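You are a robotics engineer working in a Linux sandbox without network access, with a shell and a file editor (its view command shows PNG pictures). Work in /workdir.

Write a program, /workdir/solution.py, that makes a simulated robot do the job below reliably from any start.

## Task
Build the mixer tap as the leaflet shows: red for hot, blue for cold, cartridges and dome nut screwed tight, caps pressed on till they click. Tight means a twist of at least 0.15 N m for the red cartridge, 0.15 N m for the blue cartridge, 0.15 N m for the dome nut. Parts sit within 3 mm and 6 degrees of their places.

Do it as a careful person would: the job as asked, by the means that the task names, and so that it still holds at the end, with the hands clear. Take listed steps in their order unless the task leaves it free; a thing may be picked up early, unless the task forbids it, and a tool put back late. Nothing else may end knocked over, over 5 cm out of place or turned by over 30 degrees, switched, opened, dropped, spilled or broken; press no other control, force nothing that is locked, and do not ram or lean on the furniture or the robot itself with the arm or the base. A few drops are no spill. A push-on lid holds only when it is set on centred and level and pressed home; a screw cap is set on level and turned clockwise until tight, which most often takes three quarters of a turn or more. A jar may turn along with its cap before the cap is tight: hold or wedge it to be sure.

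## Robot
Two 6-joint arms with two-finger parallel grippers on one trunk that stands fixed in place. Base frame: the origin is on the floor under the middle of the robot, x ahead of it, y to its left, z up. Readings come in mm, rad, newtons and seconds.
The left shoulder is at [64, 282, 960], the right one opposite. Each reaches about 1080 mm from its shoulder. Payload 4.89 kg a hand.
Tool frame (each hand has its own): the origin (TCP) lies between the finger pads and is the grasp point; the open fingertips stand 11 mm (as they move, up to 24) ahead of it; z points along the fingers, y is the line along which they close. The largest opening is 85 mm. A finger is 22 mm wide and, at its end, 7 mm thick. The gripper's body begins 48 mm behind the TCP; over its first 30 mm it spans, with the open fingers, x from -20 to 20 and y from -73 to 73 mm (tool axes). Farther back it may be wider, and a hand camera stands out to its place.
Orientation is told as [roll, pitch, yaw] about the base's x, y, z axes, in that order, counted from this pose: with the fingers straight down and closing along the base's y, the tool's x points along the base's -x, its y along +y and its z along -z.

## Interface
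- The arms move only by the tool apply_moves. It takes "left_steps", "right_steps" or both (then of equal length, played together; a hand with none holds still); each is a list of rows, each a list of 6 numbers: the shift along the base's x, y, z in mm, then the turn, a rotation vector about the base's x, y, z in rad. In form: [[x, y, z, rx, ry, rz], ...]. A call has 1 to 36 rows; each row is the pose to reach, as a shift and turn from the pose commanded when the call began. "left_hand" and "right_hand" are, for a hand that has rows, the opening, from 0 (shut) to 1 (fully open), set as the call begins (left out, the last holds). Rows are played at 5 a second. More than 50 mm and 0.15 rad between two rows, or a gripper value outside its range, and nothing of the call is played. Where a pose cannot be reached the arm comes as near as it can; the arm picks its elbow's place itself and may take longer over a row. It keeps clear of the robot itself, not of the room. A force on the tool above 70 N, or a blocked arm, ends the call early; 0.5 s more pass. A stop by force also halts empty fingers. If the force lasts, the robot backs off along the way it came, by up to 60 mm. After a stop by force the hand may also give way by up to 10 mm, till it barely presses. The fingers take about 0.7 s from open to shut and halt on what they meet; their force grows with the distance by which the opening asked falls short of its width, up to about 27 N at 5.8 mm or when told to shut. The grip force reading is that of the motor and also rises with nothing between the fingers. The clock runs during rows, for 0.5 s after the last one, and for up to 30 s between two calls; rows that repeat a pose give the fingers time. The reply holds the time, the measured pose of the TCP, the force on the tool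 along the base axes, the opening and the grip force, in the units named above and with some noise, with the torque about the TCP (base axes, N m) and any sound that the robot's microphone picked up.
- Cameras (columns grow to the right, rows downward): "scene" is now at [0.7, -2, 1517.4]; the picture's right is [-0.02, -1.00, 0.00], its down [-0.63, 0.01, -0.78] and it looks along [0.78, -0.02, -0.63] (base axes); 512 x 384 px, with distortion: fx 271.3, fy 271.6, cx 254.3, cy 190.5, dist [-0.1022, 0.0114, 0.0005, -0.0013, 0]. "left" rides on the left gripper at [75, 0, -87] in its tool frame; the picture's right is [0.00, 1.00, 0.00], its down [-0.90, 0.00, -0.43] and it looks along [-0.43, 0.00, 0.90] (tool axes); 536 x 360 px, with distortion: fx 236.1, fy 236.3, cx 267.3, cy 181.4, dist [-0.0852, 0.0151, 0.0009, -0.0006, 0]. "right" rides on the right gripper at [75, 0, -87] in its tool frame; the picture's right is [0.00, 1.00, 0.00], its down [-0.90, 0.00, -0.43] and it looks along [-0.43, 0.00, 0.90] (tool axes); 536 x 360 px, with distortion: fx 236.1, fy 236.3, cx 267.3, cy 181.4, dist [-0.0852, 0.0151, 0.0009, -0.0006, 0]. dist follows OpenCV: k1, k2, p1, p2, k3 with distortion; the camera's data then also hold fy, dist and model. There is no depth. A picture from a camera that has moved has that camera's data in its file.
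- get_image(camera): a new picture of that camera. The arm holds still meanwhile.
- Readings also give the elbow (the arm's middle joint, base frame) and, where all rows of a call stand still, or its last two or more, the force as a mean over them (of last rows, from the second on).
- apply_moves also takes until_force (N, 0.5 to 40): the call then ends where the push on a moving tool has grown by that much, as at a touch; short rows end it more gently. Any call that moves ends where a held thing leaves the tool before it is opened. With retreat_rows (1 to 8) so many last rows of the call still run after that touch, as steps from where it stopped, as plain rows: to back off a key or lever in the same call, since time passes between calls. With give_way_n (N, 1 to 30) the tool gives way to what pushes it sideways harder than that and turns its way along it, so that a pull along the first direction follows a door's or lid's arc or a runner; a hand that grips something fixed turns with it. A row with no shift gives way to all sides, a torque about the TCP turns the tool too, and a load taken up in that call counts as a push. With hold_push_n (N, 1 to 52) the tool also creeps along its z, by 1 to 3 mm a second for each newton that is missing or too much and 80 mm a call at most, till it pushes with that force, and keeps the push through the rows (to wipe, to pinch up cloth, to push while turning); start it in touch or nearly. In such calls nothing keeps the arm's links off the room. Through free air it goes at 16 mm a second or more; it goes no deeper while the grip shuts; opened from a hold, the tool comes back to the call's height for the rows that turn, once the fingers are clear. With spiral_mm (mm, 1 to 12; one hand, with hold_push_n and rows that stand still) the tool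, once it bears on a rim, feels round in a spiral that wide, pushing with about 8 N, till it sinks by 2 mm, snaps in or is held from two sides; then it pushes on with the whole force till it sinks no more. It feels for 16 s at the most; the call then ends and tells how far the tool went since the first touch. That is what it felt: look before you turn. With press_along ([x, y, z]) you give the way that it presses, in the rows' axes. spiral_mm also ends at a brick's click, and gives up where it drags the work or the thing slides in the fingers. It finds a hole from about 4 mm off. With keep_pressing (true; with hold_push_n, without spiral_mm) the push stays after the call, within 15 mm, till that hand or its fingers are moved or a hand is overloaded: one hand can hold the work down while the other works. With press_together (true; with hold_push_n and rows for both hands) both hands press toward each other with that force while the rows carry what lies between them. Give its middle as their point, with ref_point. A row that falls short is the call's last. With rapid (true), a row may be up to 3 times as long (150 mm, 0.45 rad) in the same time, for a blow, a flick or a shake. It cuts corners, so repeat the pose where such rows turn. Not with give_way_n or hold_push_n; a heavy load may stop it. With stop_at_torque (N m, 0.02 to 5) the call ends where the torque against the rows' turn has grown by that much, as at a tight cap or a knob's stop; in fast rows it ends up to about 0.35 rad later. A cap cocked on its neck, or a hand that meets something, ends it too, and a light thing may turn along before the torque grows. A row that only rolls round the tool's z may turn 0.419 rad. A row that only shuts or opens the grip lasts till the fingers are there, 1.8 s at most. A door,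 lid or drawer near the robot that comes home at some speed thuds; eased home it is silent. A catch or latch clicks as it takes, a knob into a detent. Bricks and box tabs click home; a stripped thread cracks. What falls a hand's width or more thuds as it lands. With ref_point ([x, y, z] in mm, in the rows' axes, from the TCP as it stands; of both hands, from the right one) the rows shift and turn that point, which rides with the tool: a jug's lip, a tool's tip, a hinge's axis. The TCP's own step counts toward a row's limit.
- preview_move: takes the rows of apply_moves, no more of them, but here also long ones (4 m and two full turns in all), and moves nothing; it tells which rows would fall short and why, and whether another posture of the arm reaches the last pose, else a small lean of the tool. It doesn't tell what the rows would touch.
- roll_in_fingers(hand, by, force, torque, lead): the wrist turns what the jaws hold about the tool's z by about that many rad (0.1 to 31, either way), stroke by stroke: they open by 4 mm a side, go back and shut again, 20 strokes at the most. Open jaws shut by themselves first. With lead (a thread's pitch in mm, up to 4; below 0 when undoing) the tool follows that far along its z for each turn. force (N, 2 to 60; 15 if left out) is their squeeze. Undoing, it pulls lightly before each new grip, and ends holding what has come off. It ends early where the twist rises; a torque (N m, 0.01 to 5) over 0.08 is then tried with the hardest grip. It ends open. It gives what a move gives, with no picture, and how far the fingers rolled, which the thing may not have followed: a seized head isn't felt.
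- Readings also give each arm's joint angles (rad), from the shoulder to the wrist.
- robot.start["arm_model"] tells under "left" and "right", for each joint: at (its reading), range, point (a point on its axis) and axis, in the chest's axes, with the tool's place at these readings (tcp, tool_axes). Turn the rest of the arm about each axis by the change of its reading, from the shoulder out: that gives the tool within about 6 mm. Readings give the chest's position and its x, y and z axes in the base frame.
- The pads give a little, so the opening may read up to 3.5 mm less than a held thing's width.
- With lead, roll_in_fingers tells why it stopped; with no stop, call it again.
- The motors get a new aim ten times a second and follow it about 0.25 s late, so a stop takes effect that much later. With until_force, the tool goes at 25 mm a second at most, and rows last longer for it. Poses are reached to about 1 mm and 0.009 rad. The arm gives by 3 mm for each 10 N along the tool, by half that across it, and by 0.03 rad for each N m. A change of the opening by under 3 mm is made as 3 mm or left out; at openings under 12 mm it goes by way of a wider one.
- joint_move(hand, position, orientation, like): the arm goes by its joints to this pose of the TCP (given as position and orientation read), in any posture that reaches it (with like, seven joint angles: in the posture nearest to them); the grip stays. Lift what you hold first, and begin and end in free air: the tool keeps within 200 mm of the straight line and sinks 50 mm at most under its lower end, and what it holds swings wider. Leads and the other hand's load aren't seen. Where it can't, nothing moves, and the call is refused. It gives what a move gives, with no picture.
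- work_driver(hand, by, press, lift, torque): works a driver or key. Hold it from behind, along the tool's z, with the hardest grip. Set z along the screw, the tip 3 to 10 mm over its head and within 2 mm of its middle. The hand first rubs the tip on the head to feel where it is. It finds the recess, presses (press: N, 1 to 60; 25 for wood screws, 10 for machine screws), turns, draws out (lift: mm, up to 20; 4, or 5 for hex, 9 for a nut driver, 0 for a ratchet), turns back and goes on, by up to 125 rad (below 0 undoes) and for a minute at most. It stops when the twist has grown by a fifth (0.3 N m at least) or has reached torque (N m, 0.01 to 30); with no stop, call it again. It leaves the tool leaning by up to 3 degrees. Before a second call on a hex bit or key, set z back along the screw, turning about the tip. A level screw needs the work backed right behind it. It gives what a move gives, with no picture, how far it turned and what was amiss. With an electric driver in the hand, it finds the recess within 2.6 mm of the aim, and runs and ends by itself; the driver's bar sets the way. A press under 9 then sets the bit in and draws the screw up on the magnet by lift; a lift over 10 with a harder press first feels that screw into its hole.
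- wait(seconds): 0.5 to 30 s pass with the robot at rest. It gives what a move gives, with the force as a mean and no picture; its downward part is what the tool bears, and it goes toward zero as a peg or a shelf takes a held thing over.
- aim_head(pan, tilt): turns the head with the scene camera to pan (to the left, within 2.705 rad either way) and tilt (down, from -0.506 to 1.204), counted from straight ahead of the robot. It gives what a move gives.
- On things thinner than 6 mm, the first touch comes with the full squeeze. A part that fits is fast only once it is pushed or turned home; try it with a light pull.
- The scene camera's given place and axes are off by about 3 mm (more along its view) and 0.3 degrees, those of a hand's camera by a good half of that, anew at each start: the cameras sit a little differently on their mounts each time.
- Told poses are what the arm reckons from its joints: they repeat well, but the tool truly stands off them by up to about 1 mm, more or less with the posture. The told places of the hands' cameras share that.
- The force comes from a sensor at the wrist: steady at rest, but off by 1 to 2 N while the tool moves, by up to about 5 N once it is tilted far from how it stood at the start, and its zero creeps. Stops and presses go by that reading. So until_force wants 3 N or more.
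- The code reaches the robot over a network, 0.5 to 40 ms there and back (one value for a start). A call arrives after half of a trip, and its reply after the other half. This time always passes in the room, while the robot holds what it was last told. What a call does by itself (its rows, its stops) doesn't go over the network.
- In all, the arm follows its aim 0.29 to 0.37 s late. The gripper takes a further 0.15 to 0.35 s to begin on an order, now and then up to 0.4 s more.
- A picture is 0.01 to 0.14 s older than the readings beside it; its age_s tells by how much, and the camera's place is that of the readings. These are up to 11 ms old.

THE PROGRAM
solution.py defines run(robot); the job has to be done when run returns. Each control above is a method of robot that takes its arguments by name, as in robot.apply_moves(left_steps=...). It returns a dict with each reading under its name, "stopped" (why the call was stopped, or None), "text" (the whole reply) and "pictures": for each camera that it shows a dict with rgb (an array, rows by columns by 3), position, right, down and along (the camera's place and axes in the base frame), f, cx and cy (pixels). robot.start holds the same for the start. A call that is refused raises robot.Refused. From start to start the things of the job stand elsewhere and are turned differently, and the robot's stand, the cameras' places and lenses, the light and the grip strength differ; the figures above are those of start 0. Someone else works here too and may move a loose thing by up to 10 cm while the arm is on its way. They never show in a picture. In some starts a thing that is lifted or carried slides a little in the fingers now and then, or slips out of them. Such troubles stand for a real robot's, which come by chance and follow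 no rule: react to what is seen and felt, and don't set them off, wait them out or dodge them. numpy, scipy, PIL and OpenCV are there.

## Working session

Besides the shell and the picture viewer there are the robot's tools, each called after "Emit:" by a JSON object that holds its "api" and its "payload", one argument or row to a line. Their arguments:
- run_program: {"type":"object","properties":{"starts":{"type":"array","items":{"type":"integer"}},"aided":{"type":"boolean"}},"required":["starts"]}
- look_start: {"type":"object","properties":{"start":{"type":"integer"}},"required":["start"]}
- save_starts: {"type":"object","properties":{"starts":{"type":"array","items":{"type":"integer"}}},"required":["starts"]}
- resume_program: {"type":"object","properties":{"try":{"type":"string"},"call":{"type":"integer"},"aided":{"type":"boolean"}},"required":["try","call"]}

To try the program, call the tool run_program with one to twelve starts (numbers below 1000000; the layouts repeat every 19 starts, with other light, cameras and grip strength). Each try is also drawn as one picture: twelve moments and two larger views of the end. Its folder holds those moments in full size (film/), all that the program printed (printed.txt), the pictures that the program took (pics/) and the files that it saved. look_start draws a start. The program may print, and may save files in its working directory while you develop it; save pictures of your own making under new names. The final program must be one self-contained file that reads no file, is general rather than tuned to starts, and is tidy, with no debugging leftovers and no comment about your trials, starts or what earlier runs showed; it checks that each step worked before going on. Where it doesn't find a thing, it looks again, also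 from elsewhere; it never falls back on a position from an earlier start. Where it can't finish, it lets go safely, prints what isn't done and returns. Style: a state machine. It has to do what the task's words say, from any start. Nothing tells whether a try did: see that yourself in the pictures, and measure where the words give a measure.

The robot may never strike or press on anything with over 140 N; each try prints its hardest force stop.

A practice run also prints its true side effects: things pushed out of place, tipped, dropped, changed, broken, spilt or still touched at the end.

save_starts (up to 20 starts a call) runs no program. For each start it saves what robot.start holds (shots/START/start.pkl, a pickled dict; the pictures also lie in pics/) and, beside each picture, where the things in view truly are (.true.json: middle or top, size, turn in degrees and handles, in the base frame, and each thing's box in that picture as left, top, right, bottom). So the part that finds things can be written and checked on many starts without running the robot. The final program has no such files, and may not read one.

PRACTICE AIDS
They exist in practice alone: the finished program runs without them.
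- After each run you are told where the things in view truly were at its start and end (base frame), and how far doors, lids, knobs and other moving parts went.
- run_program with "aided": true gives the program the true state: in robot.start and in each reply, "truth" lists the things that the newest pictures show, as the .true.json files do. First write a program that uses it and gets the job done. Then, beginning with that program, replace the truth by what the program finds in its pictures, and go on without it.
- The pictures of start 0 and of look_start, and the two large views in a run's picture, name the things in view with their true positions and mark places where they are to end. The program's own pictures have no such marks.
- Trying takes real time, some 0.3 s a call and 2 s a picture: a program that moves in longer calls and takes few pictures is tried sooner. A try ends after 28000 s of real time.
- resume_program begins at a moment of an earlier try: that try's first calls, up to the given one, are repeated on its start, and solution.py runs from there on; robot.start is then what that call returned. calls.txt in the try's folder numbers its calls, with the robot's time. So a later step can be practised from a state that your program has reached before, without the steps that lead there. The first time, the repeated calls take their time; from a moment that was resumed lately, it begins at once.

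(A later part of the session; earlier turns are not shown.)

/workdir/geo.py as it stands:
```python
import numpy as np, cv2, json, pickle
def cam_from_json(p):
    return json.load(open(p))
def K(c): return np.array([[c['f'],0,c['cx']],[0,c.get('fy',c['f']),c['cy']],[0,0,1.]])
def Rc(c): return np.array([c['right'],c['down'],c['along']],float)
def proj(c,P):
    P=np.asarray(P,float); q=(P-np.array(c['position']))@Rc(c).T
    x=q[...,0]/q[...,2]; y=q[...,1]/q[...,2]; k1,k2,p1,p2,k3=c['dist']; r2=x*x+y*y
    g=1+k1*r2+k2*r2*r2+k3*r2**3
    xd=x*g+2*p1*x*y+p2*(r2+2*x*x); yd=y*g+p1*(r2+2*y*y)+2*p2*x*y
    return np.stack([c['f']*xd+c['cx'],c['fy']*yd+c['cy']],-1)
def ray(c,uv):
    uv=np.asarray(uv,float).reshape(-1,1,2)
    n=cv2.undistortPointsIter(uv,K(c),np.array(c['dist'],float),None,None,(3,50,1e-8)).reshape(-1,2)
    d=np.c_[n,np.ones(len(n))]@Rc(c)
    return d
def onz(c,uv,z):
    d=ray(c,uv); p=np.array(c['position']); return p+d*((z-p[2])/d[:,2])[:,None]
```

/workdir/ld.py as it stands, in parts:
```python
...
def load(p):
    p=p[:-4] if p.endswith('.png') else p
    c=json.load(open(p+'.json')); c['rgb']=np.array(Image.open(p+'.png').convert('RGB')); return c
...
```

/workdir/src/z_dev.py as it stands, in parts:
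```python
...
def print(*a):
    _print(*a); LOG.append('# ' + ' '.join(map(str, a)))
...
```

```bash
cd /workdir && cat src/b_arm.py
```

```text
# ---------------------------------------------------------------- moving an arm


ROLL_LIMIT = 2.95
SPARE_REACH = 5.0
USUAL_WORKTOP = 860.0
STILL = np.zeros(6)


class Trouble(Exception):
    """Something kept a state from doing its work."""


class Arm:
    def __init__(self, robot, side):
        self.robot, self.side = robot, side
        self.sign = 1.0 if side == "left" else -1.0
        self.reading = robot.start
        self.worktop = USUAL_WORKTOP
        self.mount = np.zeros(6)
        self.parked = False
        self.snapped = False
        self.aim_at, self.aim_axes, self.samples = self.position, self.axes, 0

    def set_worktop(self, height):
        self.aim_at = self.aim_at + (self.worktop - height) * UP
        self.worktop = height

    @property
    def position(self):
        return np.array(self.reading[self.side + "_position"], float) - self.worktop * UP

    @property
    def axes(self):
        return Rotation.from_euler("xyz", self.reading[self.side + "_orientation"]).as_matrix() * (-1, 1, -1)

    @property
    def pose(self):
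        axes = self.axes
        return Pose(self.position, math.atan2(-axes[0, 1], axes[1, 1]), math.atan2(-axes[2, 0], -axes[2, 2]))

    @property
    def opening(self):
        return self.reading[self.side + "_grip_width"]

    @property
    def force(self):
        return np.array(self.reading[self.side + "_ft_force"], float)

    def twist_about(self, point):
        """The torque on the tool about the upright line through a point."""
        return self.reading[self.side + "_wrist_torque"][2] + np.cross(self.position - point, self.force)[2] / 1000

    def posture(self, pose):
        """The reach to spare, the wrist's roll and the arm's bearing at a pose."""
        axes = pose.axes
        x, y, z = pose.at - 242.0 * axes[:, 2] - (60.0, 420.0 * self.sign, 960.0 - self.worktop)
        bearing = math.atan2(y, x) + math.asin(134.0 * self.sign / max(math.hypot(x, y), 140.0))
        c, s = math.cos(bearing), math.sin(bearing)
        link = np.array([-axes[2, 2] * c, -axes[2, 2] * s, axes[0, 2] * c + axes[1, 2] * s])
        link /= math.sqrt(link @ link)
        spare = 816.5 - math.hypot((x - 100 * link[0]) * c + (y - 100 * link[1]) * s, z - 100 * link[2])
        return spare, math.atan2(-link @ axes[:, 1], -link @ axes[:, 0]), bearing

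    def reaches(self, *poses):
        return all(spare >= SPARE_REACH and abs(roll) <= ROLL_LIMIT for spare, roll, _ in map(self.posture, poses))

    def unwound(self, pose):
        """The pose's yaw, counted so that the way between two such yaws stays within the wrist's range."""
        _, roll, bearing = self.posture(pose)
        return bearing + roll + wrap(pose.yaw - bearing - roll)

    def drawn_in(self, pose):
        """The pose, brought nearer to the shoulder as far as the reach demands."""
        for _ in range(4):
            spare, _, bearing = self.posture(pose)
            if spare < SPARE_REACH - 1:
                pose = pose._replace(at=pose.at + (spare - SPARE_REACH + 1) * heading(bearing))
        return pose

    def play(self, rows, opening=None, **options):
        """Plays rows, and tells whether they were stopped."""
        if opening is not None:
            options[self.side + "_hand"] = min(opening / 85.0, 1.0)
        self.reading = self.robot.apply_moves(**{self.side + "_steps": [list(map(float, r)) for r in rows]}, **options)
        self.parked = False
        self.snapped = self.snapped or "snap" in self.reading["text"]
        stopped = bool(self.reading["stopped"])
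        if stopped or "hold_push_n" in options:
            self.aim_at, self.aim_axes, self.samples = self.position, self.axes, 0
        else:
            self.aim_at = self.aim_at + rows[-1][:3]
            self.aim_axes = Rotation.from_rotvec(rows[-1][3:]).as_matrix() @ self.aim_axes
        return stopped

    def settle(self):
        """Takes a reading in free air into the belief of where the present command puts the tool."""
        self.samples = min(self.samples + 1, 5)
        self.aim_at = self.aim_at + (self.position - self.aim_at) / self.samples
        error = Rotation.from_matrix(self.axes @ self.aim_axes.T).as_rotvec()
        self.aim_axes = Rotation.from_rotvec(error / self.samples).as_matrix() @ self.aim_axes

    def follow(self, path, stride=45.0, turn=0.14, **options):
        """Goes along a finely drawn path of poses, and tells whether it was stopped."""
        places = np.array([pose.at for pose in path])
        axes = np.array([pose.axes for pose in path])
        done = 0
        while done < len(path):
            turns = Rotation.from_matrix(axes[done:] @ self.aim_axes.T).as_rotvec()
            shifts = np.hstack([places[done:] - self.aim_at, turns])
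            rows, last = [], STILL
            for row, ahead in zip(shifts, [*shifts[1:], None]):
                done += 1
                if (ahead is None or np.linalg.norm((ahead - last)[:3]) > stride
                        or np.linalg.norm((ahead - last)[3:]) > turn):
                    rows.append(row)
                    last = row
                    if len(rows) == 35 or np.linalg.norm(row[3:]) > 2.9:
                        break
            if self.play(rows + rows[-1:] * (done == len(path)), **options):
                return True
        return False

    def go(self, *goals, **options):
        """Goes straight from goal to goal, and tells whether it was stopped."""
        path, start = [], self.pose._replace(at=self.aim_at)
        for goal in goals:
            yaws = self.unwound(start), self.unwound(goal)
            count = int(np.linalg.norm(goal.at - start.at) * 4 / options.get("stride", 12)
                        + 40 * (abs(yaws[1] - yaws[0]) + abs(goal.tilt - start.tilt))) + 1
            path += [self.drawn_in(Pose(start.at + share * (goal.at - start.at), yaws[0] + share * (yaws[1] - yaws[0]),
                                        start.tilt + share * (goal.tilt - start.tilt)))
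                     for share in np.arange(1, count + 1) / count]
            start = goal
        return self.follow(path, **options)

    def travel(self, *goals, **options):
        """Goes through what should be free air."""
        for _ in range(2):
            if self.go(*goals, **options):
                break
            self.settle()
            if np.linalg.norm(self.position - self.drawn_in(goals[-1]).at) < 4:
                return
            goals, self.samples = goals[-1:], 0
            self.settle()
        raise Trouble(f"the {self.side} hand did not get where it was sent")

    def feel(self, goal, stride, force):
        """Goes gently to a goal, and tells whether it met something on the way."""
        return self.go(goal, stride=stride, until_force=force)

    def feel_round(self):
        """Bears down and feels in a small spiral for the way in."""
        free = self.force[2]
        self.play([STILL] * 4, hold_push_n=10, spiral_mm=4, press_along=[0, 0, -1])
        if self.force[2] - free > 3:
            self.play([np.r_[0.5 * (self.force[2] - free) * UP, 0, 0, 0]])
            self.aim_at = self.position

    def set_fingers(self, opening):
        self.play([STILL], opening)

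    def park(self):
        if not self.parked:
            rest = Pose(np.array([450.0, 420.0 * self.sign, 260.0]), 0.0, 0.0)
            self.travel(self.pose.level_with(max(self.position[2], 180.0)), rest)
            self.parked = True

    def look(self):
        return View(self.robot.get_image(camera=self.side)["pictures"][self.side], self.worktop, self.mount)
```

```bash
cd /workdir && cat src/c_see.py src/d_plan.py
```

```text
# ---------------------------------------------------------------- seeing


def lens_pixels(lens, points):
    """Where points, given in a camera's axes, fall in its picture."""
    depth = np.maximum(points[..., 2], 1.0)
    x, y = np.clip(points[..., 0] / depth, -1.9, 1.9), np.clip(points[..., 1] / depth, -1.9, 1.9)
    k1, k2, p1, p2, k3 = lens["dist"]
    r2 = x * x + y * y
    gain = 1 + r2 * (k1 + r2 * (k2 + r2 * k3))
    return np.stack([lens["f"] * (x * gain + 2 * p1 * x * y + p2 * (r2 + 2 * x * x)) + lens["cx"],
                     lens["fy"] * (y * gain + p1 * (r2 + 2 * y * y) + 2 * p2 * x * y) + lens["cy"]], -1)


class View:
    """A picture, with its camera's place corrected by mount (a shift in mm and a turn in mrad)."""

    def __init__(self, picture, worktop, mount=np.zeros(6)):
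        self.picture = picture
        self.rgb = np.asarray(picture["rgb"])
        axes = np.array([picture["right"], picture["down"], picture["along"]], float).T
        self.eye = np.array(picture["position"], float) - worktop * UP + axes @ mount[:3]
        self.axes = axes @ Rotation.from_rotvec(mount[3:] * 1e-3).as_matrix()

    def project(self, points):
        return lens_pixels(self.picture, (points - self.eye) @ self.axes)

    def colours(self, points):
        """The colours seen at a table of points; not a number outside the picture."""
        pixels = self.project(points).astype(np.float32)
        return cv2.remap(self.rgb.astype(np.float32), pixels[..., 0], pixels[..., 1], cv2.INTER_LINEAR,
                         borderValue=(np.nan,) * 4)


def level_grid(centre, half, step):
    ticks = np.arange(-half, half + step / 2, step)
    return np.stack([*np.meshgrid(ticks, ticks, indexing="ij"), np.zeros((len(ticks), len(ticks)))], -1) + centre


def peaks(score, size, least, most):
    """The indices of a table's highest local maxima, best first."""
    found = np.argwhere((score == ndimage.maximum_filter(score, size)) & (score > least))
    return [tuple(index) for index in sorted(found, key=lambda index: -score[tuple(index)])[:most]]


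def redness(rgb):
    return (rgb[..., 0] - rgb[..., 1:].max(-1)) / (rgb.sum(-1) + 20)


def blueness(rgb):
    return (rgb[..., 2] - rgb[..., :2].max(-1)) / (rgb.sum(-1) + 20)


BENCH_MIDDLE = np.array([750.0, 0.0, 0.0])
BENCH_HALF = 700.0


def find_body(view):
    """Roughly finds the body by the red and the blue dot on its plain, dark plate."""
    grid = level_grid(at_height(BENCH_MIDDLE, DOT_HEIGHT), BENCH_HALF, 2.0)
    rgb = np.nan_to_num(view.colours(grid))
    tints = [ndimage.gaussian_filter(tint(rgb), 2.5) for tint in (redness, blueness)]
    best, best_score = None, 0.0
    for red in peaks(tints[0], 11, 0.05, 25):
        for blue in peaks(tints[1], 11, 0.05, 12):
            span = grid[blue] - grid[red]
            misfit = abs(np.linalg.norm(span) - (COLD - HOT))
            if misfit > 15:
                continue
            yaw = math.atan2(span[1], span[0])
            body = Body(*(grid[red] + span / 2 + DOT_TO_AXIS * heading(yaw + math.pi / 2))[:2], yaw)
            plate = view.colours(np.array([[body.point(along, PLATE_TOP, front) for along in range(-40, 41, 8)]
                                           for front in (55, 65, 75, 85)])).reshape(-1, 3)
            grey = plate.sum(1) + 20
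            plain = np.median(np.ptp(plate, axis=1) / grey) + np.median(np.abs(grey / np.median(grey) - 1))
            score = min(tints[0][red], tints[1][blue], 0.15) + 0.15 - plain - 0.004 * misfit
            if score > best_score and np.median(grey) < 330:
                best, best_score = body, score
    return best


def dot_pixel(view, guess, tint):
    """The middle of one of the plate's dots in a picture; None unless it is seen whole."""
    centre = guess
    for half in (26, 16, 16):
        grid = level_grid(centre, half, 0.25)
        rgb = view.colours(grid)
        shade = np.nan_to_num(tint(rgb))
        core = shade > 0.6 * np.percentile(shade, 95)
        labels, count = ndimage.label(core)
        if not count or np.percentile(shade, 95) < 0.08:
            return None
        core = labels == 1 + np.argmax(np.bincount(labels.ravel())[1:])
        centre = grid[core].mean(0)
    radius = np.linalg.norm(grid - centre, axis=-1)
    if np.isnan(rgb[radius < 15]).any():
        return None
    plate, paint = np.median(rgb[(radius > 13) & (radius < 15)], axis=0), np.median(rgb[radius < 8], axis=0)
    chroma = paint - plate - (paint - plate) @ plate / (plate @ plate) * plate
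    share = np.nan_to_num((rgb - plate) @ chroma / (chroma @ chroma))
    weight = np.clip(2 * share - 0.5, 0, 1) * (radius < 14)
    centre = (grid * weight[..., None]).sum((0, 1)) / weight.sum()
    spread = np.linalg.eigvalsh(np.cov((grid - centre)[..., :2].reshape(-1, 2).T, aweights=weight.ravel()))
    sizes = 4 * np.sqrt(spread)
    return view.project(centre) if abs(sizes.mean() - DOT_SIZE) < 3 and np.ptp(sizes) < 1.0 else None


def dot_pixels(view, body):
    """Both dots in a picture, looked for where the body is believed to be and then everywhere."""
    for search in (False, True):
        guess = find_body(view) if search else body
        if guess is not None:
            pixels = [dot_pixel(view, dot, tint) for dot, tint in zip(guess.dots(), (redness, blueness))]
            if all(pixel is not None for pixel in pixels):
                return np.array(pixels)
    return None


def fit_body(view, pixels, body):
    """The body's pose that explains its dots in one picture."""
    def misfit(x):
        return np.r_[(view.project(Body(*x[:3]).dots() + x[3] * UP) - pixels).ravel(), 0.1 * x[3]]
    fit = least_squares(misfit, np.r_[body, 0.0], x_scale=(1, 1, 0.01, 1))
    return Body(*fit.x[:3]) if np.abs(fit.fun).max() < 0.8 else None


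def fit_mount(shots, body, worktop, worktop_doubt):
    """A hand camera's mount, the body's pose and the worktop's height from several pictures of the dots."""
    def misfit(x):
        seen = [View(picture, x[9], x[:6]).project(Body(*x[6:9]).dots()) - pixels for picture, pixels in shots]
        return np.r_[np.ravel(seen), 0.15 * x[:6] / (1.5, 1.5, 2.5, 4, 4, 4), 0.15 * (x[9] - worktop) / worktop_doubt]
    fit = least_squares(misfit, np.r_[np.zeros(6), body, worktop], x_scale="jac")
    return fit.x[:6], Body(*fit.x[6:9]), fit.x[9], np.abs(fit.fun).max()


def find_trays(view):
    """The middles of the green and blue-green trays."""
    grid = level_grid(at_height(BENCH_MIDDLE, TRAY_FLOOR), BENCH_HALF, 5.0)
    rgb = np.nan_to_num(view.colours(grid))
    green = (rgb[..., 1] - rgb[..., 0]) / (rgb.sum(-1) + 20) > 0.08
    labels, count = ndimage.label(ndimage.binary_opening(ndimage.binary_fill_holes(green), iterations=2))
    patches = [grid[labels == label + 1] for label in range(count)]
    return [(patch.min(0) + patch.max(0)) / 2 for patch in patches if len(patch) > 500 and patch[:, 0].min() < 900]

# ---------------------------------------------------------------- choosing poses


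TILTS = np.radians([0] + [sign * size for size in (5, 10, 14, 18, 22, 26, 30, 35) for sign in (1, -1)])
ANY_YAW = np.radians(np.arange(-180, 180, 10))
FINGER_ROOM = 16.0
LEAST_GAP = 3.0

Grasp = namedtuple("Grasp", "cost arm part pose")
Strokes = namedtuple("Strokes", "cost arm tilt first last")


def grip_yaws(kind, yaw):
    if not kind.faces:
        return ANY_YAW
    across_flats = math.pi / 2 if kind.faces == 6 else 0.0
    return yaw + across_flats + 2 * math.pi * np.arange(kind.faces) / kind.faces


def pose_cost(arm, pose, points, columns, rise):
    """How awkward it is to come down to a pose from rise above it; infinite where that can't be done."""
    if not arm.reaches(pose, pose.raised(rise)):
        return math.inf
    gap = clearance(pose, points, columns)
    if gap < LEAST_GAP:
        return math.inf
    return 0.6 * max(0.0, 12.0 - gap) + 0.7 * abs(arm.posture(pose)[1])


def best_pose(arm, kind, foot, hold, yaws, tilt, columns, rise):
    """The cost and the pose of the handiest of some ways to hold a part at foot."""
    points = hand_points(kind.width + FINGER_ROOM)
    poses = [holding(foot, hold, yaw, tilt) for yaw in yaws]
    return min(((pose_cost(arm, pose, points, columns, rise), pose) for pose in poses), key=lambda pair: pair[0])


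def placing_yaws(kind, body, turned):
    """The tool's yaws at which a part, held turned by so much from the tool, sits the right way round."""
    if kind is SPOUT:
        return [body.front - turned]
    return grip_yaws(kind, body.yaw - turned) if kind is HANDLE else ANY_YAW


def plan_grasp(arms, part, body, target, columns, clear):
    """The best way to take a part so that the same grip can bring it to target."""
    kind, best = part.kind, Grasp(math.inf, None, part, None)
    around = [column for column in columns if apart(column, target) > 5]
    yaws = grip_yaws(kind, part.yaw)
    for tilt in TILTS:
        hold = nominal_hold(kind, tilt)
        for arm in arms:
            for choice in (yaws[:, None] if kind is SPOUT else [yaws]):
                cost = 30 * abs(tilt)
                if cost < best.cost:
                    taking, pose = best_pose(arm, kind, part.foot, hold, choice, tilt, columns, 85 - part.foot[2])
                    placing, _ = best_pose(arm, kind, target, hold, placing_yaws(kind, body, part.yaw - pose.yaw),
                                           tilt, around, clear - target[2])
                    if cost + taking + placing < best.cost:
                        best = Grasp(cost + taking + placing, arm, part, pose)
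    return best


def stroke_end(arm, kind, foot, hold, yaw, tilt, columns, way):
    """How far round, one way or the other, the hand can swing about a part from a yaw."""
    points = hand_points(kind.width + FINGER_ROOM)
    while True:
        pose = holding(foot, hold, yaw + 0.05 * way, tilt)
        if pose_cost(arm, pose, points, columns, 10.0) == math.inf:
            return yaw
        yaw = pose.yaw


def plan_strokes(arms, holder, kind, foot, columns):
    """The arm, tilt and range of yaws with which a part is screwed home in few strokes."""
    best = Strokes(math.inf, None, 0.0, 0.0, 0.0)
    for tilt in TILTS[TILTS >= 0]:
        hold = nominal_hold(kind, tilt)
        for arm in arms:
            cost, pose = best_pose(arm, kind, foot, hold, ANY_YAW, tilt, columns, 25.0)
            if cost < math.inf:
                first, last = (stroke_end(arm, kind, foot, hold, arm.unwound(pose), tilt, columns, way) for way in (1, -1))
                if first - last > math.pi / 3:
                    cost = kind.turns / (first - last - 0.5) + 40 * tilt + 4 * (arm is not holder)
                    best = min(best, Strokes(cost, arm, tilt, first, last), key=lambda strokes: strokes.cost)
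    return best


def sees_dots(pose, body, riding, columns):
    """Whether neither the hand, its load nor the tap would hide the plate's dots from the hand's camera."""
    rims = np.array([dot + 15 * heading(a) for dot in body.dots() for a in np.arange(0, 6.2, 0.5)])
    eye = pose.at + pose.axes @ CAMERA_AT
    rays = (rims - eye) @ pose.axes @ CAMERA_AXES
    slopes = rays[:, :2] / rays[:, 2:]
    if np.abs(slopes[:, 0]).max() > 0.95 or slopes[:, 1].min() < -0.68 or slopes[:, 1].max() > 0.3:
        return False
    near = (riding - CAMERA_AT) @ CAMERA_AXES
    near = near[near[:, 2] > 20]
    if np.linalg.norm(slopes[:, None] - near[:, :2] / near[:, 2:], axis=-1).min() < 0.08:
        return False
    line = (rims + np.linspace(0, 0.6, 25)[:, None, None] * (eye - rims)).reshape(-1, 3)
    return clearance(pose, (line - pose.at) @ pose.axes, columns) > 0


def dot_lookouts(arm, near, body, riding, columns, swings=(0.0, 0.4, -0.4, 0.8, -0.8, 1.3, -1.3)):
    """Poses from which the hand's camera sees both dots, those most like near first."""
    ticks = np.arange(-160, 161, 20)
    shifts = sorted(((dx, dy, swing) for dx in ticks for dy in ticks for swing in swings),
                    key=lambda shift: math.hypot(*shift[:2]) + 120 * abs(shift[2]))
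    for dx, dy, swing in shifts:
        pose = Pose(near.at + (dx, dy, 0), near.yaw + swing, near.tilt)
        if arm.reaches(pose) and sees_dots(pose, body, riding, columns):
            yield pose


def overhead(arm, point, height):
    """A pose from which the hand's camera has a clear look down on a point."""
    yaw = arm.posture(Pose(at_height(point, height), 0.0, 0.0))[2] - 0.16 * arm.sign
    return Pose(at_height(point, height) + 30 * heading(yaw), yaw, 0.0)
```

```bash
cd /workdir && cat src/f_job.py src/z_dev.py
```

```text
# ---------------------------------------------------------------- the job


class State(Enum):
    SURVEY = auto()
    CHOOSE = auto()
    SEARCH = auto()
    PICK = auto()
    CARRY = auto()
    INSERT = auto()
    CLICK = auto()
    START_THREAD = auto()
    SCREW = auto()
    RELEASE = auto()
    CHECK = auto()
    FINISH = auto()
    GIVE_UP = auto()
    END = auto()


class Job:
    def __init__(self, robot):
        self.robot = robot
        self.arms = [Arm(robot, "left"), Arm(robot, "right")]
        self.body = None
        self.loose = []
        self.stands = []
        self.done = 0
        self.grasp = None
        self.hold = None
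        self.turned = 0.0
        self.placing = None
        self.screwed = 0.0
        self.tries = 0

    def run(self):
        state = State.SURVEY
        while state is not State.END:
            try:
                state = getattr(self, state.name.lower())()
            except (Trouble, self.robot.Refused) as trouble:
                print(f"{state.name}: {trouble}")
                state = State.END if state is State.GIVE_UP else State.GIVE_UP

    # -- what is where

    @property
    def step(self):
        return LEAFLET[self.done]

    @property
    def kind(self):
        return self.step.kind

    @property
    def target(self):
        """Where the hand takes the present part's foot."""
        return self.body.point(self.step.place, self.step.seat + self.kind.short)

    @property
    def foot(self):
        """Where the held part's foot is."""
        return self.arm.position + self.arm.axes @ self.hold

    def seated(self, step):
        return Part(step.kind, self.body.point(step.place, step.seat), self.body.front)

    def columns(self, without=None):
        parts = [self.seated(step) for step in LEAFLET[:self.done]] + [p for p in self.loose if p is not without]
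        return self.body.columns() + self.stands + [column for part in parts for column in part.columns()]

    def around_target(self):
        return [column for column in self.columns() if apart(column, self.target) > 5]

    @property
    def clear(self):
        """The height above which nothing stands."""
        return max(column[3] for column in self.columns()) + 12

    def aloft(self, pose):
        return pose.level_with(self.clear + 36)

    def riding(self):
        """Points of the hand and of what it holds, in the tool's axes."""
        points = [finger_points(self.arm.opening)]
        if self.hold is not None:
            axes = Pose(None, 0.0, self.grasp.pose.tilt).axes
            points += [self.hold + (offset * heading(self.turned) + radius * heading(a) + height * UP) @ axes
                       for offset, radius, top in self.kind.columns for a in np.arange(0, 6.2, 0.4)
                       for height in np.linspace(top - 20 if offset else 0, top, 4)]
        return np.vstack(points)

    # -- helpers

    def use(self, arm):
        for other in self.arms:
            if other is not arm:
                other.park()
        self.arm = arm

    def fly(self, goal, **options):
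        """Rises clear of everything and goes to a pose up there."""
        start = self.arm.pose
        rise = [self.aloft(start)] if start.at[2] < self.clear + 33 else []
        self.arm.travel(*rise, goal, **options)

    def measure_body(self, near):
        """Measures the body with the working hand, from as near to a pose as it can; gives the picture."""
        tried = []
        for pose in dot_lookouts(self.arm, self.aloft(near), self.body, self.riding(), self.columns()):
            if all(apart(pose.at, other.at) + 100 * abs(pose.yaw - other.yaw) > 60 for other in tried):
                tried.append(pose)
                self.fly(pose)
                view = self.arm.look()
                pixels = dot_pixels(view, self.body)
                body = None if pixels is None else fit_body(view, pixels, self.body)
                if body is not None:
                    self.body = body
                    return view
                if len(tried) == 5:
                    break
        raise Trouble("the body's dots can't be seen")

    def calibrate(self, arm):
        """Finds how the hand's camera sits, and how high the worktop is for this arm."""
        self.use(arm)
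        middle = at_height(self.body.dots().mean(0), 165)
        bearing = arm.posture(Pose(middle, 0.0, 0.0))[2]
        shots = []
        for roll in (-2.5, -1.25, 0.0, 1.25, 2.5):
            near = Pose(middle + 40 * heading(bearing + roll), bearing + roll, 0.0)
            pose = next(dot_lookouts(arm, near, self.body, finger_points(0), self.columns(), (0, 0.4, -0.4)), None)
            if pose is not None:
                self.fly(pose, opening=0)
                view = arm.look()
                pixels = dot_pixels(view, self.body)
                if pixels is not None:
                    shots.append((view.picture, pixels))
        if len(shots) < 3:
            raise Trouble("too few pictures of the body's dots")
        _, self.body, worktop, misfit = fit_mount(shots, self.body, arm.worktop, 30.0)
        arm.set_worktop(worktop)
        self.touch_plate()
        arm.mount, self.body, _, misfit = fit_mount(shots, self.body, arm.worktop, 0.01)
        print("misfit", misfit, len(shots))
        return misfit

    def touch_plate(self):
        arm, spot = self.arm, self.body.point(POST, PLATE_TOP, 80)
        for tilt in TILTS:
            corner = np.array([math.copysign(FINGER_HALF_WIDTH, tilt) * (tilt != 0), 0.0, tip_length(0)])
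            cost, pose = best_pose(arm, SEAL, spot, corner, ANY_YAW, tilt, self.columns(), 100.0)
            if cost < math.inf:
                self.fly(self.aloft(pose))
                arm.travel(pose.raised(12))
                if arm.feel(pose.raised(-10), 1.0, 4):
                    arm.set_worktop(arm.worktop + (arm.position + arm.axes @ corner)[2] - PLATE_TOP)
                    return
        raise Trouble("the plate was not felt")

    def scan(self, point):
        """Looks down on a spot and notes the loose parts there."""
        self.use(min(self.arms, key=lambda arm: -arm.sign * point[1]))
        self.fly(overhead(self.arm, point, 200), opening=0)
        self.note(find_parts(self.arm.look()))

    def note(self, parts):
        for part in parts:
            if all(apart(part.foot, other.foot) > 15 for other in self.loose):
                self.loose.append(part)

    def holds(self):
        return self.kind.width - 8 < self.arm.opening < self.kind.width + 5

    def lost(self):
        print(f"The {self.kind.name} is not in the fingers.")
        self.hold = None
        return State.SEARCH

    # -- states

    def survey(self):
        scene = View(self.robot.start["pictures"]["scene"], USUAL_WORKTOP)
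        self.body = find_body(scene)
        for arm in self.arms:
            self.calibrate(arm)
        for tray in reversed(find_trays(scene)):
            self.scan(tray)
        return State.CHOOSE

    def choose(self):
        self.tries += 1
        if self.tries > 8:
            raise Trouble(f"the {self.kind.name} would not go on")
        grasps = [plan_grasp(self.arms, part, self.body, self.target, self.columns(part), self.clear)
                  for part in self.loose if part.kind is self.kind]
        if not grasps:
            return State.SEARCH
        self.grasp = min(grasps, key=lambda grasp: grasp.cost)
        if self.grasp.arm is None:
            raise Trouble(f"no hand can take the {self.kind.name}")
        self.use(self.grasp.arm)
        return State.PICK

    def search(self):
        self.scan(self.arm.position)
        return State.CHOOSE

    def pick(self):
        arm, kind, part = self.arm, self.kind, self.grasp.part
        yaw, tilt = self.grasp.pose.yaw, self.grasp.pose.tilt
        hold = nominal_hold(kind, tilt)
        drop = kind.columns[0][2] + 12 - kind.grip if kind is SPOUT else kind.height + 12 - kind.grip
        self.fly(self.aloft(self.grasp.pose), opening=kind.width + FINGER_ROOM)
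        for reach in (25, 8):
            seen = refind(arm.look(), part, reach)
            if seen is None:
                self.loose.remove(part)
                return State.SEARCH
            moved = apart(seen.foot, part.foot)
            yaw += wrap(seen.yaw - part.yaw, 2 * math.pi / kind.faces) if kind.faces else 0.0
            part.foot, part.yaw = seen.foot, seen.yaw
            if moved > 8:
                return State.CHOOSE
            pose = holding(part.foot, hold, yaw, tilt)
            if reach > 8:
                arm.travel(pose.raised(drop))
        arm.travel(pose.raised(drop - 8))
        if arm.feel(pose, 5.0, 6):
            print(f"The fingers met something at the {kind.name}.")
            return State.CHOOSE
        arm.settle()
        arm.set_fingers(0)
        if not self.holds():
            arm.set_fingers(kind.width + FINGER_ROOM)
            return State.CHOOSE
        self.hold = (part.foot - arm.position) @ arm.axes * (1, 0, 1)
        self.turned = part.yaw - arm.pose.yaw
        self.loose.remove(part)
        if kind is SPOUT:
            self.stands = [(x, y, radius, 42) for x, y, radius, _ in part.columns()]
        self.first_look = arm.look()
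        arm.go(pose.raised(40 if kind is SPOUT else 12), stride=6)
        return State.CARRY

    def place_pose(self):
        tilt = self.grasp.pose.tilt
        cost, pose = best_pose(self.arm, self.kind, self.target, self.hold, placing_yaws(self.kind, self.body, self.turned),
                               tilt, self.around_target(), self.step.mouth + 8 - self.target[2])
        if cost == math.inf:
            raise Trouble(f"the hand can't bring the {self.kind.name} to its place")
        return pose

    def carry(self):
        self.measure_body(self.place_pose())
        if not self.holds():
            return self.lost()
        self.placing = self.place_pose()
        return State.INSERT

    def insert(self):
        arm, step, target = self.arm, self.step, self.target
        hover = self.placing.raised(step.mouth + 7 - target[2])
        self.fly(self.aloft(hover))
        arm.travel(hover, stride=20)
        if not self.holds():
            return self.lost()
        arm.look()
        arm.snapped = False
        entry = max(step.mouth - 12 - target[2], -2.0)
        if not arm.feel(self.placing.raised(entry), 1.5, 5) and entry > 0:
            arm.feel(self.placing.raised(-1.0 if self.kind is not RING else 0.0), 3.0, 5)
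        if self.foot[2] > target[2] + 1.5 and self.kind is not SEAL:
            print("spiral", (self.foot - target).round(1))
            arm.feel_round()
        if self.foot[2] > target[2] + 4:
            self.tries += 1
            if self.tries > 4:
                raise Trouble(f"the {self.kind.name} would not go on")
            return State.CARRY
        if self.kind.turns:
            return State.START_THREAD
        return State.CLICK if self.kind in (RED_CAP, BLUE_CAP) else State.RELEASE

    def click(self):
        arm = self.arm
        if not arm.snapped:
            arm.feel(arm.pose.raised(-16), 1.0, 20)
        if arm.snapped:
            return State.RELEASE
        raise Trouble("no click")

    def thread_foot(self, axis, screwed):
        return at_height(axis, self.step.seat + max(self.kind.short - screwed * THREAD_PITCH / (2 * math.pi), 0.0))

    def swing(self, axis, hold, last, tilt, sinking, **options):
        """Swings the hand about a part's axis to the yaw last; gives whether it was stopped and how far it went."""
        arm = self.arm
        first = arm.unwound(arm.pose)
        path = [holding(axis + sinking * (yaw - first) * UP, hold, yaw, tilt)
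                for yaw in np.linspace(first, last, int(abs(last - first) / 0.005) + 2)[1:]]
        stopped = arm.follow(path, **options)
        return stopped, first - arm.unwound(arm.pose)

    def start_thread(self):
        arm, tilt, foot = self.arm, self.grasp.pose.tilt, self.foot
        last = stroke_end(arm, self.kind, foot, self.hold, arm.unwound(arm.pose), tilt, self.around_target(), -1)
        _, self.screwed = self.swing(foot, self.hold, last, tilt, THREAD_PITCH / (2 * math.pi), turn=0.1, stop_at_torque=0.15)
        pulled = arm.feel(arm.pose.raised(5), 0.7, 4)
        print("pull", pulled, round(self.screwed, 2))
        if not pulled:
            arm.feel(arm.pose.raised(-7), 1.0, 4)
        arm.set_fingers(self.kind.width + FINGER_ROOM)
        self.hold = None
        return State.SCREW

    def screw(self):
        kind = self.kind
        flats = self.arm.pose.yaw
        strokes = plan_strokes(self.arms, self.arm, kind, self.target, self.around_target())
        if strokes.arm is None:
            raise Trouble(f"no hand can turn the {kind.name}")
        hold, tilt = nominal_hold(kind, strokes.tilt), strokes.tilt
        if strokes.arm is not self.arm or abs(tilt - self.arm.pose.tilt) > 0.02:
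            self.use(strokes.arm)
            entry = holding(self.thread_foot(self.target, self.screwed), hold, (strokes.first + strokes.last) / 2, tilt)
            self.measure_body(entry)
            entry = holding(self.thread_foot(self.target, self.screwed), hold, entry.yaw, tilt)
            self.fly(self.aloft(entry), opening=kind.width + FINGER_ROOM)
            self.arm.travel(entry, until_force=6)
        arm, snug = self.arm, False
        while self.screwed < 1.5 * kind.turns:
            foot = self.thread_foot(self.target, self.screwed)
            first = min(strokes.first, strokes.last + 3.0) if snug else strokes.first
            first -= (first - flats) % (math.pi / 3) if kind.faces else 0.0
            self.swing(foot, hold, first, tilt, 0.0)
            arm.settle()
            arm.set_fingers(0)
            last = max(strokes.last, first - 1.0) if snug else strokes.last
            stopped, turned = self.swing(foot, hold, last, tilt, THREAD_PITCH / (2 * math.pi),
                                         turn=0.03 if snug else 0.1, stop_at_torque=0.26 if snug else 0.13)
            self.screwed += turned
            flats, loaded = arm.pose.yaw, arm.twist_about(foot)
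            arm.set_fingers(kind.width + FINGER_ROOM)
            twist = abs(loaded - arm.twist_about(foot))
            print("stroke", round(self.screwed, 2), stopped, round(twist, 3))
            if snug and stopped and twist > 0.19:
                return State.CHECK
            snug = stopped
        raise Trouble(f"the {kind.name} does not tighten")

    def release(self):
        self.arm.set_fingers(self.kind.width + 12)
        self.hold = None
        return State.CHECK

    def check(self):
        self.arm.travel(self.aloft(self.arm.pose), stride=20)
        self.arm.look()
        self.done += 1
        self.tries = 0
        return State.CHOOSE if self.done < len(LEAFLET) else State.FINISH

    def finish(self):
        for arm in self.arms:
            arm.park()
        print("The tap is built.")
        return State.END

    def give_up(self):
        print("Not done:", ", ".join(step.kind.name for step in LEAFLET[self.done:]))
        return State.END


def run(robot):
    Job(robot).run()

# ================= dev
import json
KINDS = {k.name: k for k in (SEAL, RED_CARTRIDGE, BLUE_CARTRIDGE, COVER, HANDLE, RED_CAP, BLUE_CAP, RING, SPOUT, NUT)}
LOG = []; PICS = {}; CUR = {}
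def truth_parts(truth):
    out = []
    for t in truth or []:
        if t['name'] in KINDS:
            k = KINDS[t['name']]; y = math.radians(t.get('yaw', 0)); p = at_height(t['centre'], t['foot_top_z'][0] - 860)
            if k is SPOUT: y -= math.pi / 2; p -= 66 * heading(y); p[2] += 1
            if abs(p[2] - k.rest) < 2: p[2] = k.rest
            out.append(Part(k, p, y))
    return out
if TRUTH:
    def find_parts(view):
        return [p for p in truth_parts(CUR['truth']) if p.foot[2] < 25]
    def refind(view, part, reach):
        c = [p for p in truth_parts(CUR['truth']) if p.kind is part.kind and apart(p.foot, part.foot) < reach]
        return c[0] if c else None
class Spy:
    def __init__(s, robot):
        s.r = robot; s.start = robot.start; s.Refused = robot.Refused; s.n = CALL0; s.last = {}
    def get_image(s, camera):
        r = s.r.get_image(camera=camera); s.n += 1
        CUR['truth'] = r.get('truth'); job = CUR['job']; arm = job.arm
        PICS[len(PICS)] = dict(camera=camera, truth=r.get('truth'), mount=arm.mount.tolist(), worktop=arm.worktop, state=CUR.get('state'),
            done=job.done, at=arm.position.tolist(), axes=arm.axes.tolist(), w=arm.opening, hold=None if job.hold is None else list(job.hold), turned=job.turned,
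            body=None if job.body is None else list(job.body), loose=[(p.kind.name, list(p.foot), p.yaw) for p in job.loose])
        msg = ''
        if job.done < len(LEAFLET) and r.get('truth'):
            c = [t for t in r['truth'] if t['name'] == job.kind.name]
            if c:
                t = min(c, key=lambda t: apart(t['centre'], arm.position))
                rel = (np.array(t['centre']) - arm.position - arm.worktop * UP) @ arm.axes
                msg = f"{t['name']} {t['centre']} yaw {t.get('yaw')} tilt {t.get('tilt')} rel {rel.round(1)}"
        LOG.append(f"{s.n} pic #{len(PICS) - 1} {msg}")
        return r
    def __getattr__(s, name):
        def call(**kw):
            r = getattr(s.r, name)(**kw); s.n += 1
            h = 'left' if 'left_steps' in kw else 'right'
            rows = kw.get(h + '_steps', [[]])
            opts = {k: (round(v, 2) if isinstance(v, float) else v) for k, v in kw.items() if not k.endswith('_steps') and k != 'press_along'}
            extra = [l[:150] for l in r['text'].split('\n') if not l.startswith(('stopped', 'left_', 'right_', 't:', 'chest', 'head', 'left joints', 'right joints'))]
            LOG.append(f"{s.n} t{r['t']} {h[0]} {len(rows)}r {np.round(rows[-1], 2).tolist()} {opts or ''} > {r[h + '_position']} {r[h + '_orientation']} F{r[h + '_ft_force']} T{r[h + '_wrist_torque']} w{r[h + '_grip_width']} {(r['stopped'] or '')[:110]} {extra or ''}")
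            return r
        return call
_print = print
def print(*a):
    _print(*a); LOG.append('# ' + ' '.join(map(str, a)))
def _wrap_state(name):
    f = getattr(Job, name)
    def g(self):
        CUR['state'] = name
        LOG.append(f"== {name} {self.done} {self.kind.name if self.done < len(LEAFLET) else ''}")
        if name == 'choose': pickle.dump(dict(n=self.robot.n, body=tuple(self.body), done=self.done, stands=self.stands, loose=[(p.kind.name, p.foot, p.yaw) for p in self.loose], arms=[(a.mount, a.worktop) for a in self.arms]), open(f'state_{self.robot.n}.pkl', 'wb'))
        r = f(self)
        if name == 'survey': print('cal', [(a.mount.round(1).tolist(), round(a.worktop, 2)) for a in self.arms], np.round(self.body, 2), len(self.loose))
        if name == 'choose' and r is State.PICK: LOG.append(f"   {self.arm.side} yaw {self.grasp.pose.yaw:.2f} tilt {math.degrees(self.grasp.pose.tilt):.0f}")
        if name == 'insert' and self.hold is not None: print('insert', self.kind.name, self.arm.side[0], round(math.degrees(self.grasp.pose.tilt)), (self.foot - self.target).round(1), r.name)
        return r
    setattr(Job, name, g)
import pickle
for _s in State:
    if _s is not State.END: _wrap_state(_s.name.lower())
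def run(robot):
    job = CUR['job'] = Job(Spy(robot))
    try:
        job.run()
    finally:
        open('log.txt', 'w').write('\n'.join(LOG)); json.dump(PICS, open('pics.json', 'w'))
```

```bash
cd /workdir && cat ld.py rect.py mos.py && ls runs && ls runs/013_start0 && tail -32 runs/013_start0/log.txt | cut -c1-330
```

```text
import sys,json,time,pickle,glob,os
from PIL import Image
def src(names): return ''.join(open(f'/workdir/src/{f}').read() for f in sorted(os.listdir('/workdir/src')) if f[0] in names and f.endswith('.py'))
def load(p):
    p=p[:-4] if p.endswith('.png') else p
    c=json.load(open(p+'.json')); c['rgb']=np.array(Image.open(p+'.png').convert('RGB')); return c
import numpy as np
from geo import *
from PIL import Image
def load(p):
    c=json.load(open(p+'.json')); c['rgb']=np.array(Image.open(p+'.png').convert('RGB')); return c
def side(c,ctr,w,z0,z1,s=8,u=None,gain=1.4):
    ctr=np.array(ctr,float); d=ctr[:2]-np.array(c['position'][:2]); d/=np.linalg.norm(d)
    if u is None: u=np.array([d[1],-d[0]])
    a=np.arange(-w*s,w*s)/s; z=z1-np.arange((z1-z0)*s)/s
    A,Z=np.meshgrid(a,z); P=np.stack([ctr[0]+A*u[0],ctr[1]+A*u[1],Z],-1)
    uv=proj(c,P).astype(np.float32); im=cv2.remap(c['rgb'],uv[...,0],uv[...,1],cv2.INTER_CUBIC)
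    im=np.clip(255*(im/255.)**(1/gain),0,255).astype(np.uint8).copy()
    for zz in range(int(np.ceil(z0/5)*5),z1,5):
        r=int((z1-zz)*s)
        for aa in range(-w//5*5,w,5): cv2.circle(im,(int((aa+w)*s),r),1,(255,0,255) if aa else (0,255,255),-1)
        if zz%10==0: cv2.putText(im,str(zz),(0,r+4),0,0.4,(255,255,0),1)
    return im
def top(c,ctr,w,z,s=8,gain=1.4,grid=True,h=None):
    h=h or w
    a=np.arange(-w*s,w*s)/s; b=np.arange(-h*s,h*s)/s; A,B=np.meshgrid(a,b); P=np.stack([ctr[0]-B,ctr[1]-A,A*0+z],-1)
    uv=proj(c,P).astype(np.float32); im=cv2.remap(c['rgb'],uv[...,0],uv[...,1],cv2.INTER_CUBIC)
    im=np.clip(255*(im/255.)**(1/gain),0,255).astype(np.uint8).copy()
    if grid:
      for bb in range(-h//5*5,h,5):
        for aa in range(-w//5*5,w,5): cv2.circle(im,(int((aa+w)*s),int((bb+h)*s)),1,(255,0,255) if aa and bb else (0,255,255),-1)
    return im
def hcat(ims):
    H=max(i.shape[0] for i in ims); return np.hstack([np.pad(i,((0,H-i.shape[0]),(0,4),(0,0))) for i in ims])
def vcat(ims):
    W=max(i.shape[1] for i in ims); return np.vstack([np.pad(i,((0,4),(0,W-i.shape[1]),(0,0))) for i in ims])
def save(im,p='/tmp/a.png'): Image.fromarray(im).save(p)
import sys
from PIL import Image, ImageDraw
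def mos(files,out,cols=2,scale=1.0,rot=True,crop=None):
    ims=[]
    for f in files:
        im=Image.open(f).convert('RGB')
        if crop: im=im.crop(crop)
        if rot and 'scene' not in f: im=im.rotate(180)
        im=im.resize((int(im.width*scale),int(im.height*scale)),Image.LANCZOS)
        ImageDraw.Draw(im).text((3,3),f.split('/')[-1],fill=(255,255,0))
        ims.append(im)
    w=max(i.width for i in ims);h=max(i.height for i in ims)
    W=Image.new('RGB',(w*cols,h*((len(ims)+cols-1)//cols)))
    for k,i in enumerate(ims): W.paste(i,((k%cols)*w,(k//cols)*h))
    W.save(out)
if __name__=='__main__':
    mos(sys.argv[4:],sys.argv[1],int(sys.argv[2]),float(sys.argv[3]))
002_start0
003_start1
004_start8
005_start8
006_start8
007_start8
008_start8
009_start8
010_start8
011_start8
012_start13
012_start2
013_start0
013_start1
013_start14
013_start3
013_start4
013_start5
calls.txt
film
film.png
log.txt
pics
pics.json
printed.txt
solution.py
state_122.pkl
state_189.pkl
state_208.pkl
state_229.pkl
state_248.pkl
state_267.pkl
state_288.pkl
state_307.pkl
state_326.pkl
state_34.pkl
state_52.pkl
state_70.pkl
354 t678.0 r 4r [0.0, 0.0, 0.0, 0.0, 0.0, 0.0] {'hold_push_n': 10, 'spiral_mm': 4} > [787.1, -43.8, 995.5] [-0.058, 0.054, 1.473] F[4.0, -5.6, 6.2] T[-0.29, -0.14, -0.05] w34.8  ['the right tool went since the first touch: [-0.8, 0.4, -4.2]']
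355 t678.9 r 1r [0.0, 0.0, 3.0, 0.0, 0.0, 0.0]  > [787.1, -43.7, 995.7] [-0.054, 0.052, 1.475] F[4.7, -4.6, 1.6] T[-0.22, -0.13, -0.03] w34.8  
# insert swivel spout r 0 [ 0.9 -0.4 50.6] CARRY
== carry 11 swivel spout
356 t680.0 r 2r [0.81, -1.57, 26.46, 0.06, 0.05, 0.04]  > [786.5, -42.9, 1020.8] [0.011, -0.009, 1.518] F[0.4, 0.9, -1.4] T[-0.05, 0.12, -0.01] w34.8  
357 pic #88 swivel spout [817.0, -78.0, 960.0] yaw 6.0 tilt 75 rel [ 34.  -33.   60.1]
358 t681.7 r 3r [1.41, -82.37, 1.36, -0.01, -0.01, 0.0]  > [788.0, -125.3, 1022.4] [0.003, 0.001, 1.519] F[0.5, 0.8, -0.4] T[-0.04, 0.16, -0.02] w34.8  
359 pic #89 swivel spout [819.0, -161.0, 962.0] yaw 6.0 tilt 74 rel [ 34.  -33.   60.3]
== insert 11 swivel spout
360 t683.3 r 3r [-0.27, 79.69, -0.12, 0.0, -0.0, -0.0]  > [787.8, -44.9, 1022.4] [-0.001, 0.002, 1.518] F[0.2, 1.2, -0.8] T[-0.08, 0.09, -0.03] w34.8  
361 t684.4 r 2r [-0.04, -0.23, -16.04, 0.0, 0.0, -0.0]  > [788.0, -45.0, 1006.8] [-0.003, 0.002, 1.518] F[-0.8, 1.0, -1.0] T[-0.06, -0.04, -0.02] w34.8  
362 pic #90 swivel spout [819.0, -81.0, 946.0] yaw 6.0 tilt 74 rel [ 34.2 -32.7  61. ]
363 t686.4 r 14r [-0.08, -0.15, -19.15, 0.0, 0.0, -0.0] {'until_force': 5} > [787.5, -45.4, 1002.1] [-0.007, 0.005, 1.519] F[0.9, 0.9, -0.5] T[-0.05, 0.19, 0.01] w34.8 stopped in row 7 (right hand): the force on the tool changed by as much as was asked; the commanded pose now l 
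# spiral [ 0.   0.  56.9]
364 t691.6 r 4r [0.0, 0.0, 0.0, 0.0, 0.0, 0.0] {'hold_push_n': 10, 'spiral_mm': 4} > [786.9, -45.4, 995.6] [-0.039, 0.042, 1.56] F[0.7, 1.4, 1.5] T[-0.06, 0.05, -0.03] w34.8 stopped in row 4 (right hand): it sank and bears again, or is held from two sides; the commanded pose is now t ['the right tool went since the first touch: 
# insert swivel spout r 0 [ 0.5 -1.3 50.4] CARRY
== carry 11 swivel spout
365 t692.7 r 2r [0.79, -0.19, 26.56, 0.04, 0.04, -0.04]  > [788.1, -45.8, 1021.8] [0.004, 0.002, 1.515] F[0.0, 1.3, -0.8] T[-0.11, 0.04, -0.03] w34.8  
366 pic #91 swivel spout [819.0, -83.0, 962.0] yaw 7.0 tilt 72 rel [ 35.3 -33.2  59.7]
367 t694.5 r 3r [-0.41, -79.79, 0.36, 0.0, -0.0, 0.0]  > [787.9, -126.3, 1022.4] [-0.006, 0.0, 1.517] F[-0.2, 1.8, -0.8] T[-0.19, 0.05, -0.02] w34.8  
368 pic #92 swivel spout [819.0, -163.0, 963.0] yaw 7.0 tilt 72 rel [ 35.  -32.7  59.6]
== insert 11 swivel spout
369 t695.9 r 3r [0.02, 80.77, -0.12, 0.0, 0.0, 0.0]  > [787.7, -45.4, 1022.4] [-0.002, 0.0, 1.526] F[-0.4, 0.7, -1.0] T[-0.01, -0.01, -0.01] w34.8  
370 t697.1 r 2r [0.04, 0.07, -16.04, 0.0, 0.0, -0.0]  > [788.0, -44.8, 1006.4] [0.0, -0.002, 1.517] F[-0.1, 1.2, -1.0] T[-0.07, 0.05, 0.0] w34.8  
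371 pic #93 swivel spout [819.0, -82.0, 947.0] yaw 7.0 tilt 73 rel [ 35.6 -33.   59.3]
372 t699.2 r 14r [-0.05, -0.09, -19.05, -0.0, 0.0, 0.0] {'until_force': 5} > [787.4, -44.6, 1000.6] [-0.004, 0.002, 1.515] F[0.3, 0.8, 0.4] T[-0.1, 0.07, -0.01] w34.8 stopped in row 8 (right hand): the force on the tool changed by as much as was asked; the commanded pose now l 
# spiral [-0.3  0.5 55.4]
373 t716.5 r 4r [0.0, 0.0, 0.0, 0.0, 0.0, 0.0] {'hold_push_n': 10, 'spiral_mm': 4} > [793.1, -45.1, 994.4] [-0.047, 0.045, 1.564] F[-0.7, 4.9, 6.7] T[-0.27, -0.12, -0.06] w34.8  ['the right tool went since the first touch: [5.9, -0.8, -5.4]']
374 t717.4 r 1r [0.0, 0.0, 3.15, 0.0, 0.0, 0.0]  > [793.4, -46.2, 995.0] [-0.043, 0.044, 1.566] F[0.2, 3.3, 2.9] T[-0.1, -0.1, 0.03] w34.8  
# INSERT: the swivel spout would not go on
== give_up 11 swivel spout
# Not done: swivel spout, glide ring, dome nut
```

```bash
cd /workdir && grep -n -A14 "== choose 11" runs/013_start0/log.txt | cut -c1-260; ls runs/013_start0/pics | tail -40 | tr '\n' ' '; cat > pj.py <<'E'
# helper: list pictures of a run in order with their pics.json entry
from ld import *
import numpy as np
def pics(run):
    d=f'/workdir/runs/{run}'
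    J=json.load(open(d+'/pics.json'))
    files=sorted([f for f in os.listdir(d+'/pics') if f.endswith('.png') and not f.startswith('000_')],key=lambda f:int(f.split('_')[0]))
    out=[]
    for i,f in enumerate(files):
        if str(i) in J:
            e=J[str(i)]; e['file']=d+'/pics/'+f; e['i']=i; out.append(e)
    return out
E
python -c "
from pj import *
for e in pics('013_start0')[78:88]: print(e['i'],e['file'][-14:],e['state'],e['done'],np.round(e['at'],1),e['w'])"
```

```text
441:== choose 11 swivel spout
442-   right yaw 4.71 tilt 0
443-== pick 11 swivel spout
444-327 t622.1 r 16r [53.64, -359.62, -0.09, 0.0, 0.0, -1.92] {'right_hand': 0.6} > [842.8, -404.9, 1022.1] [0.002, 0.0, -1.573] F[-0.1, 1.2, 0.7] T[-0.16, 0.01, -0.04] w50.8  
445-328 pic #79 swivel spout [843.0, -339.0, 899.0] yaw 180.0 tilt 0 rel [ 65.9  -0.2 123.1]
446-329 t623.5 r 3r [0.04, -0.02, -87.24, 0.0, 0.0, 0.0]  > [843.1, -404.7, 935.1] [0.002, 0.0, -1.573] F[0.4, 0.7, 1.0] T[-0.08, 0.07, 0.02] w50.8  
447-330 pic #80 swivel spout [843.0, -339.0, 899.0] yaw 180.0 tilt 0 rel [65.7 -0.3 36.1]
448-331 t624.6 r 2r [-0.02, -0.06, -8.04, 0.0, 0.0, 0.0]  > [843.2, -404.8, 927.3] [0.002, 0.0, -1.573] F[0.1, 1.2, 1.8] T[-0.16, 0.03, 0.01] w50.8  
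449-332 t626.8 r 7r [-0.04, -0.04, -29.08, 0.0, 0.0, 0.0] {'until_force': 6} > [843.4, -404.6, 898.2] [0.002, 0.0, -1.573] F[0.6, 0.5, 1.7] T[-0.07, 0.1, 0.0] w50.8  
450-333 t628.8 r 1r [0.0, 0.0, 0.0, 0.0, 0.0, 0.0] {'right_hand': 0.0} > [843.4, -404.6, 898.2] [0.002, 0.0, -1.573] F[0.8, 0.3, 1.6] T[-0.06, 0.11, -0.01] w34.8  
451-334 pic #81 swivel spout [843.0, -339.0, 899.0] yaw 180.0 tilt 0 rel [65.6 -0.5 -0.8]
452-335 t631.1 r 8r [-0.08, -0.08, 39.94, 0.0, 0.0, 0.0]  > [842.9, -405.4, 937.8] [0.002, -0.002, -1.573] F[0.0, 0.8, -0.4] T[-0.1, 0.03, -0.05] w34.8  
453-== carry 11 swivel spout
454-336 t636.3 r 22r [-51.1, 337.47, 84.26, -0.0, -0.0, 2.9]  > [791.7, -67.6, 1021.9] [0.002, 0.002, 1.328] F[-0.1, 0.4, 0.3] T[-0.11, 0.01, -0.03] w34.5  
455-337 t637.6 r 3r [-3.31, 21.94, 0.0, -0.0, 0.0, 0.19]  > [788.7, -46.2, 1022.0] [0.0, -0.002, 1.517] F[0.3, 0.9, -1.3] T[-0.14, 0.07, -0.04] w34.5  
356_right.json 356_right.png 360_right.json 360_right.png 363_right.json 363_right.png 366_right.json 366_right.png 372_right.json 372_right.png 374_right.json 374_right.png 376_right.json 376_right.png 380_right.json 380_right.png 384_right.json 384_right.png 386_right.json 386_right.png 389_right.json 389_right.png 394_right.json 394_right.png 396_right.json 396_right.png 399_right.json 399_right.png 405_right.json 405_right.png 407_right.json 407_right.png 410_right.json 410_right.png 414_right.json 414_right.png 416_right.json 416_right.png 419_right.json 419_right.png 78 /372_right.png check 10 [789.6 -45.3 162.4] 46.7
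79 /374_right.png pick 11 [ 842.8 -404.9  161.9] 50.8
80 /376_right.png pick 11 [ 843.1 -404.7   74.9] 50.8
81 /380_right.png pick 11 [ 843.4 -404.6   38. ] 34.8
82 /384_right.png carry 11 [788.7 -46.2 161.8] 34.5
83 /386_right.png carry 11 [ 788.3 -126.   162.1] 34.5
84 /389_right.png insert 11 [787.8 -45.1 148.9] 34.8
85 /394_right.png carry 11 [787.6 -46.3 161.9] 34.8
86 /396_right.png carry 11 [ 788.  -125.5  161.7] 34.8
87 /399_right.png insert 11 [788.4 -44.5 146.2] 34.8
```

```bash
cd /workdir && python mos.py /tmp/a.png 2 1.2 runs/013_start0/pics/{374,376,380,384}_right.png
```

```text
(no output)
```

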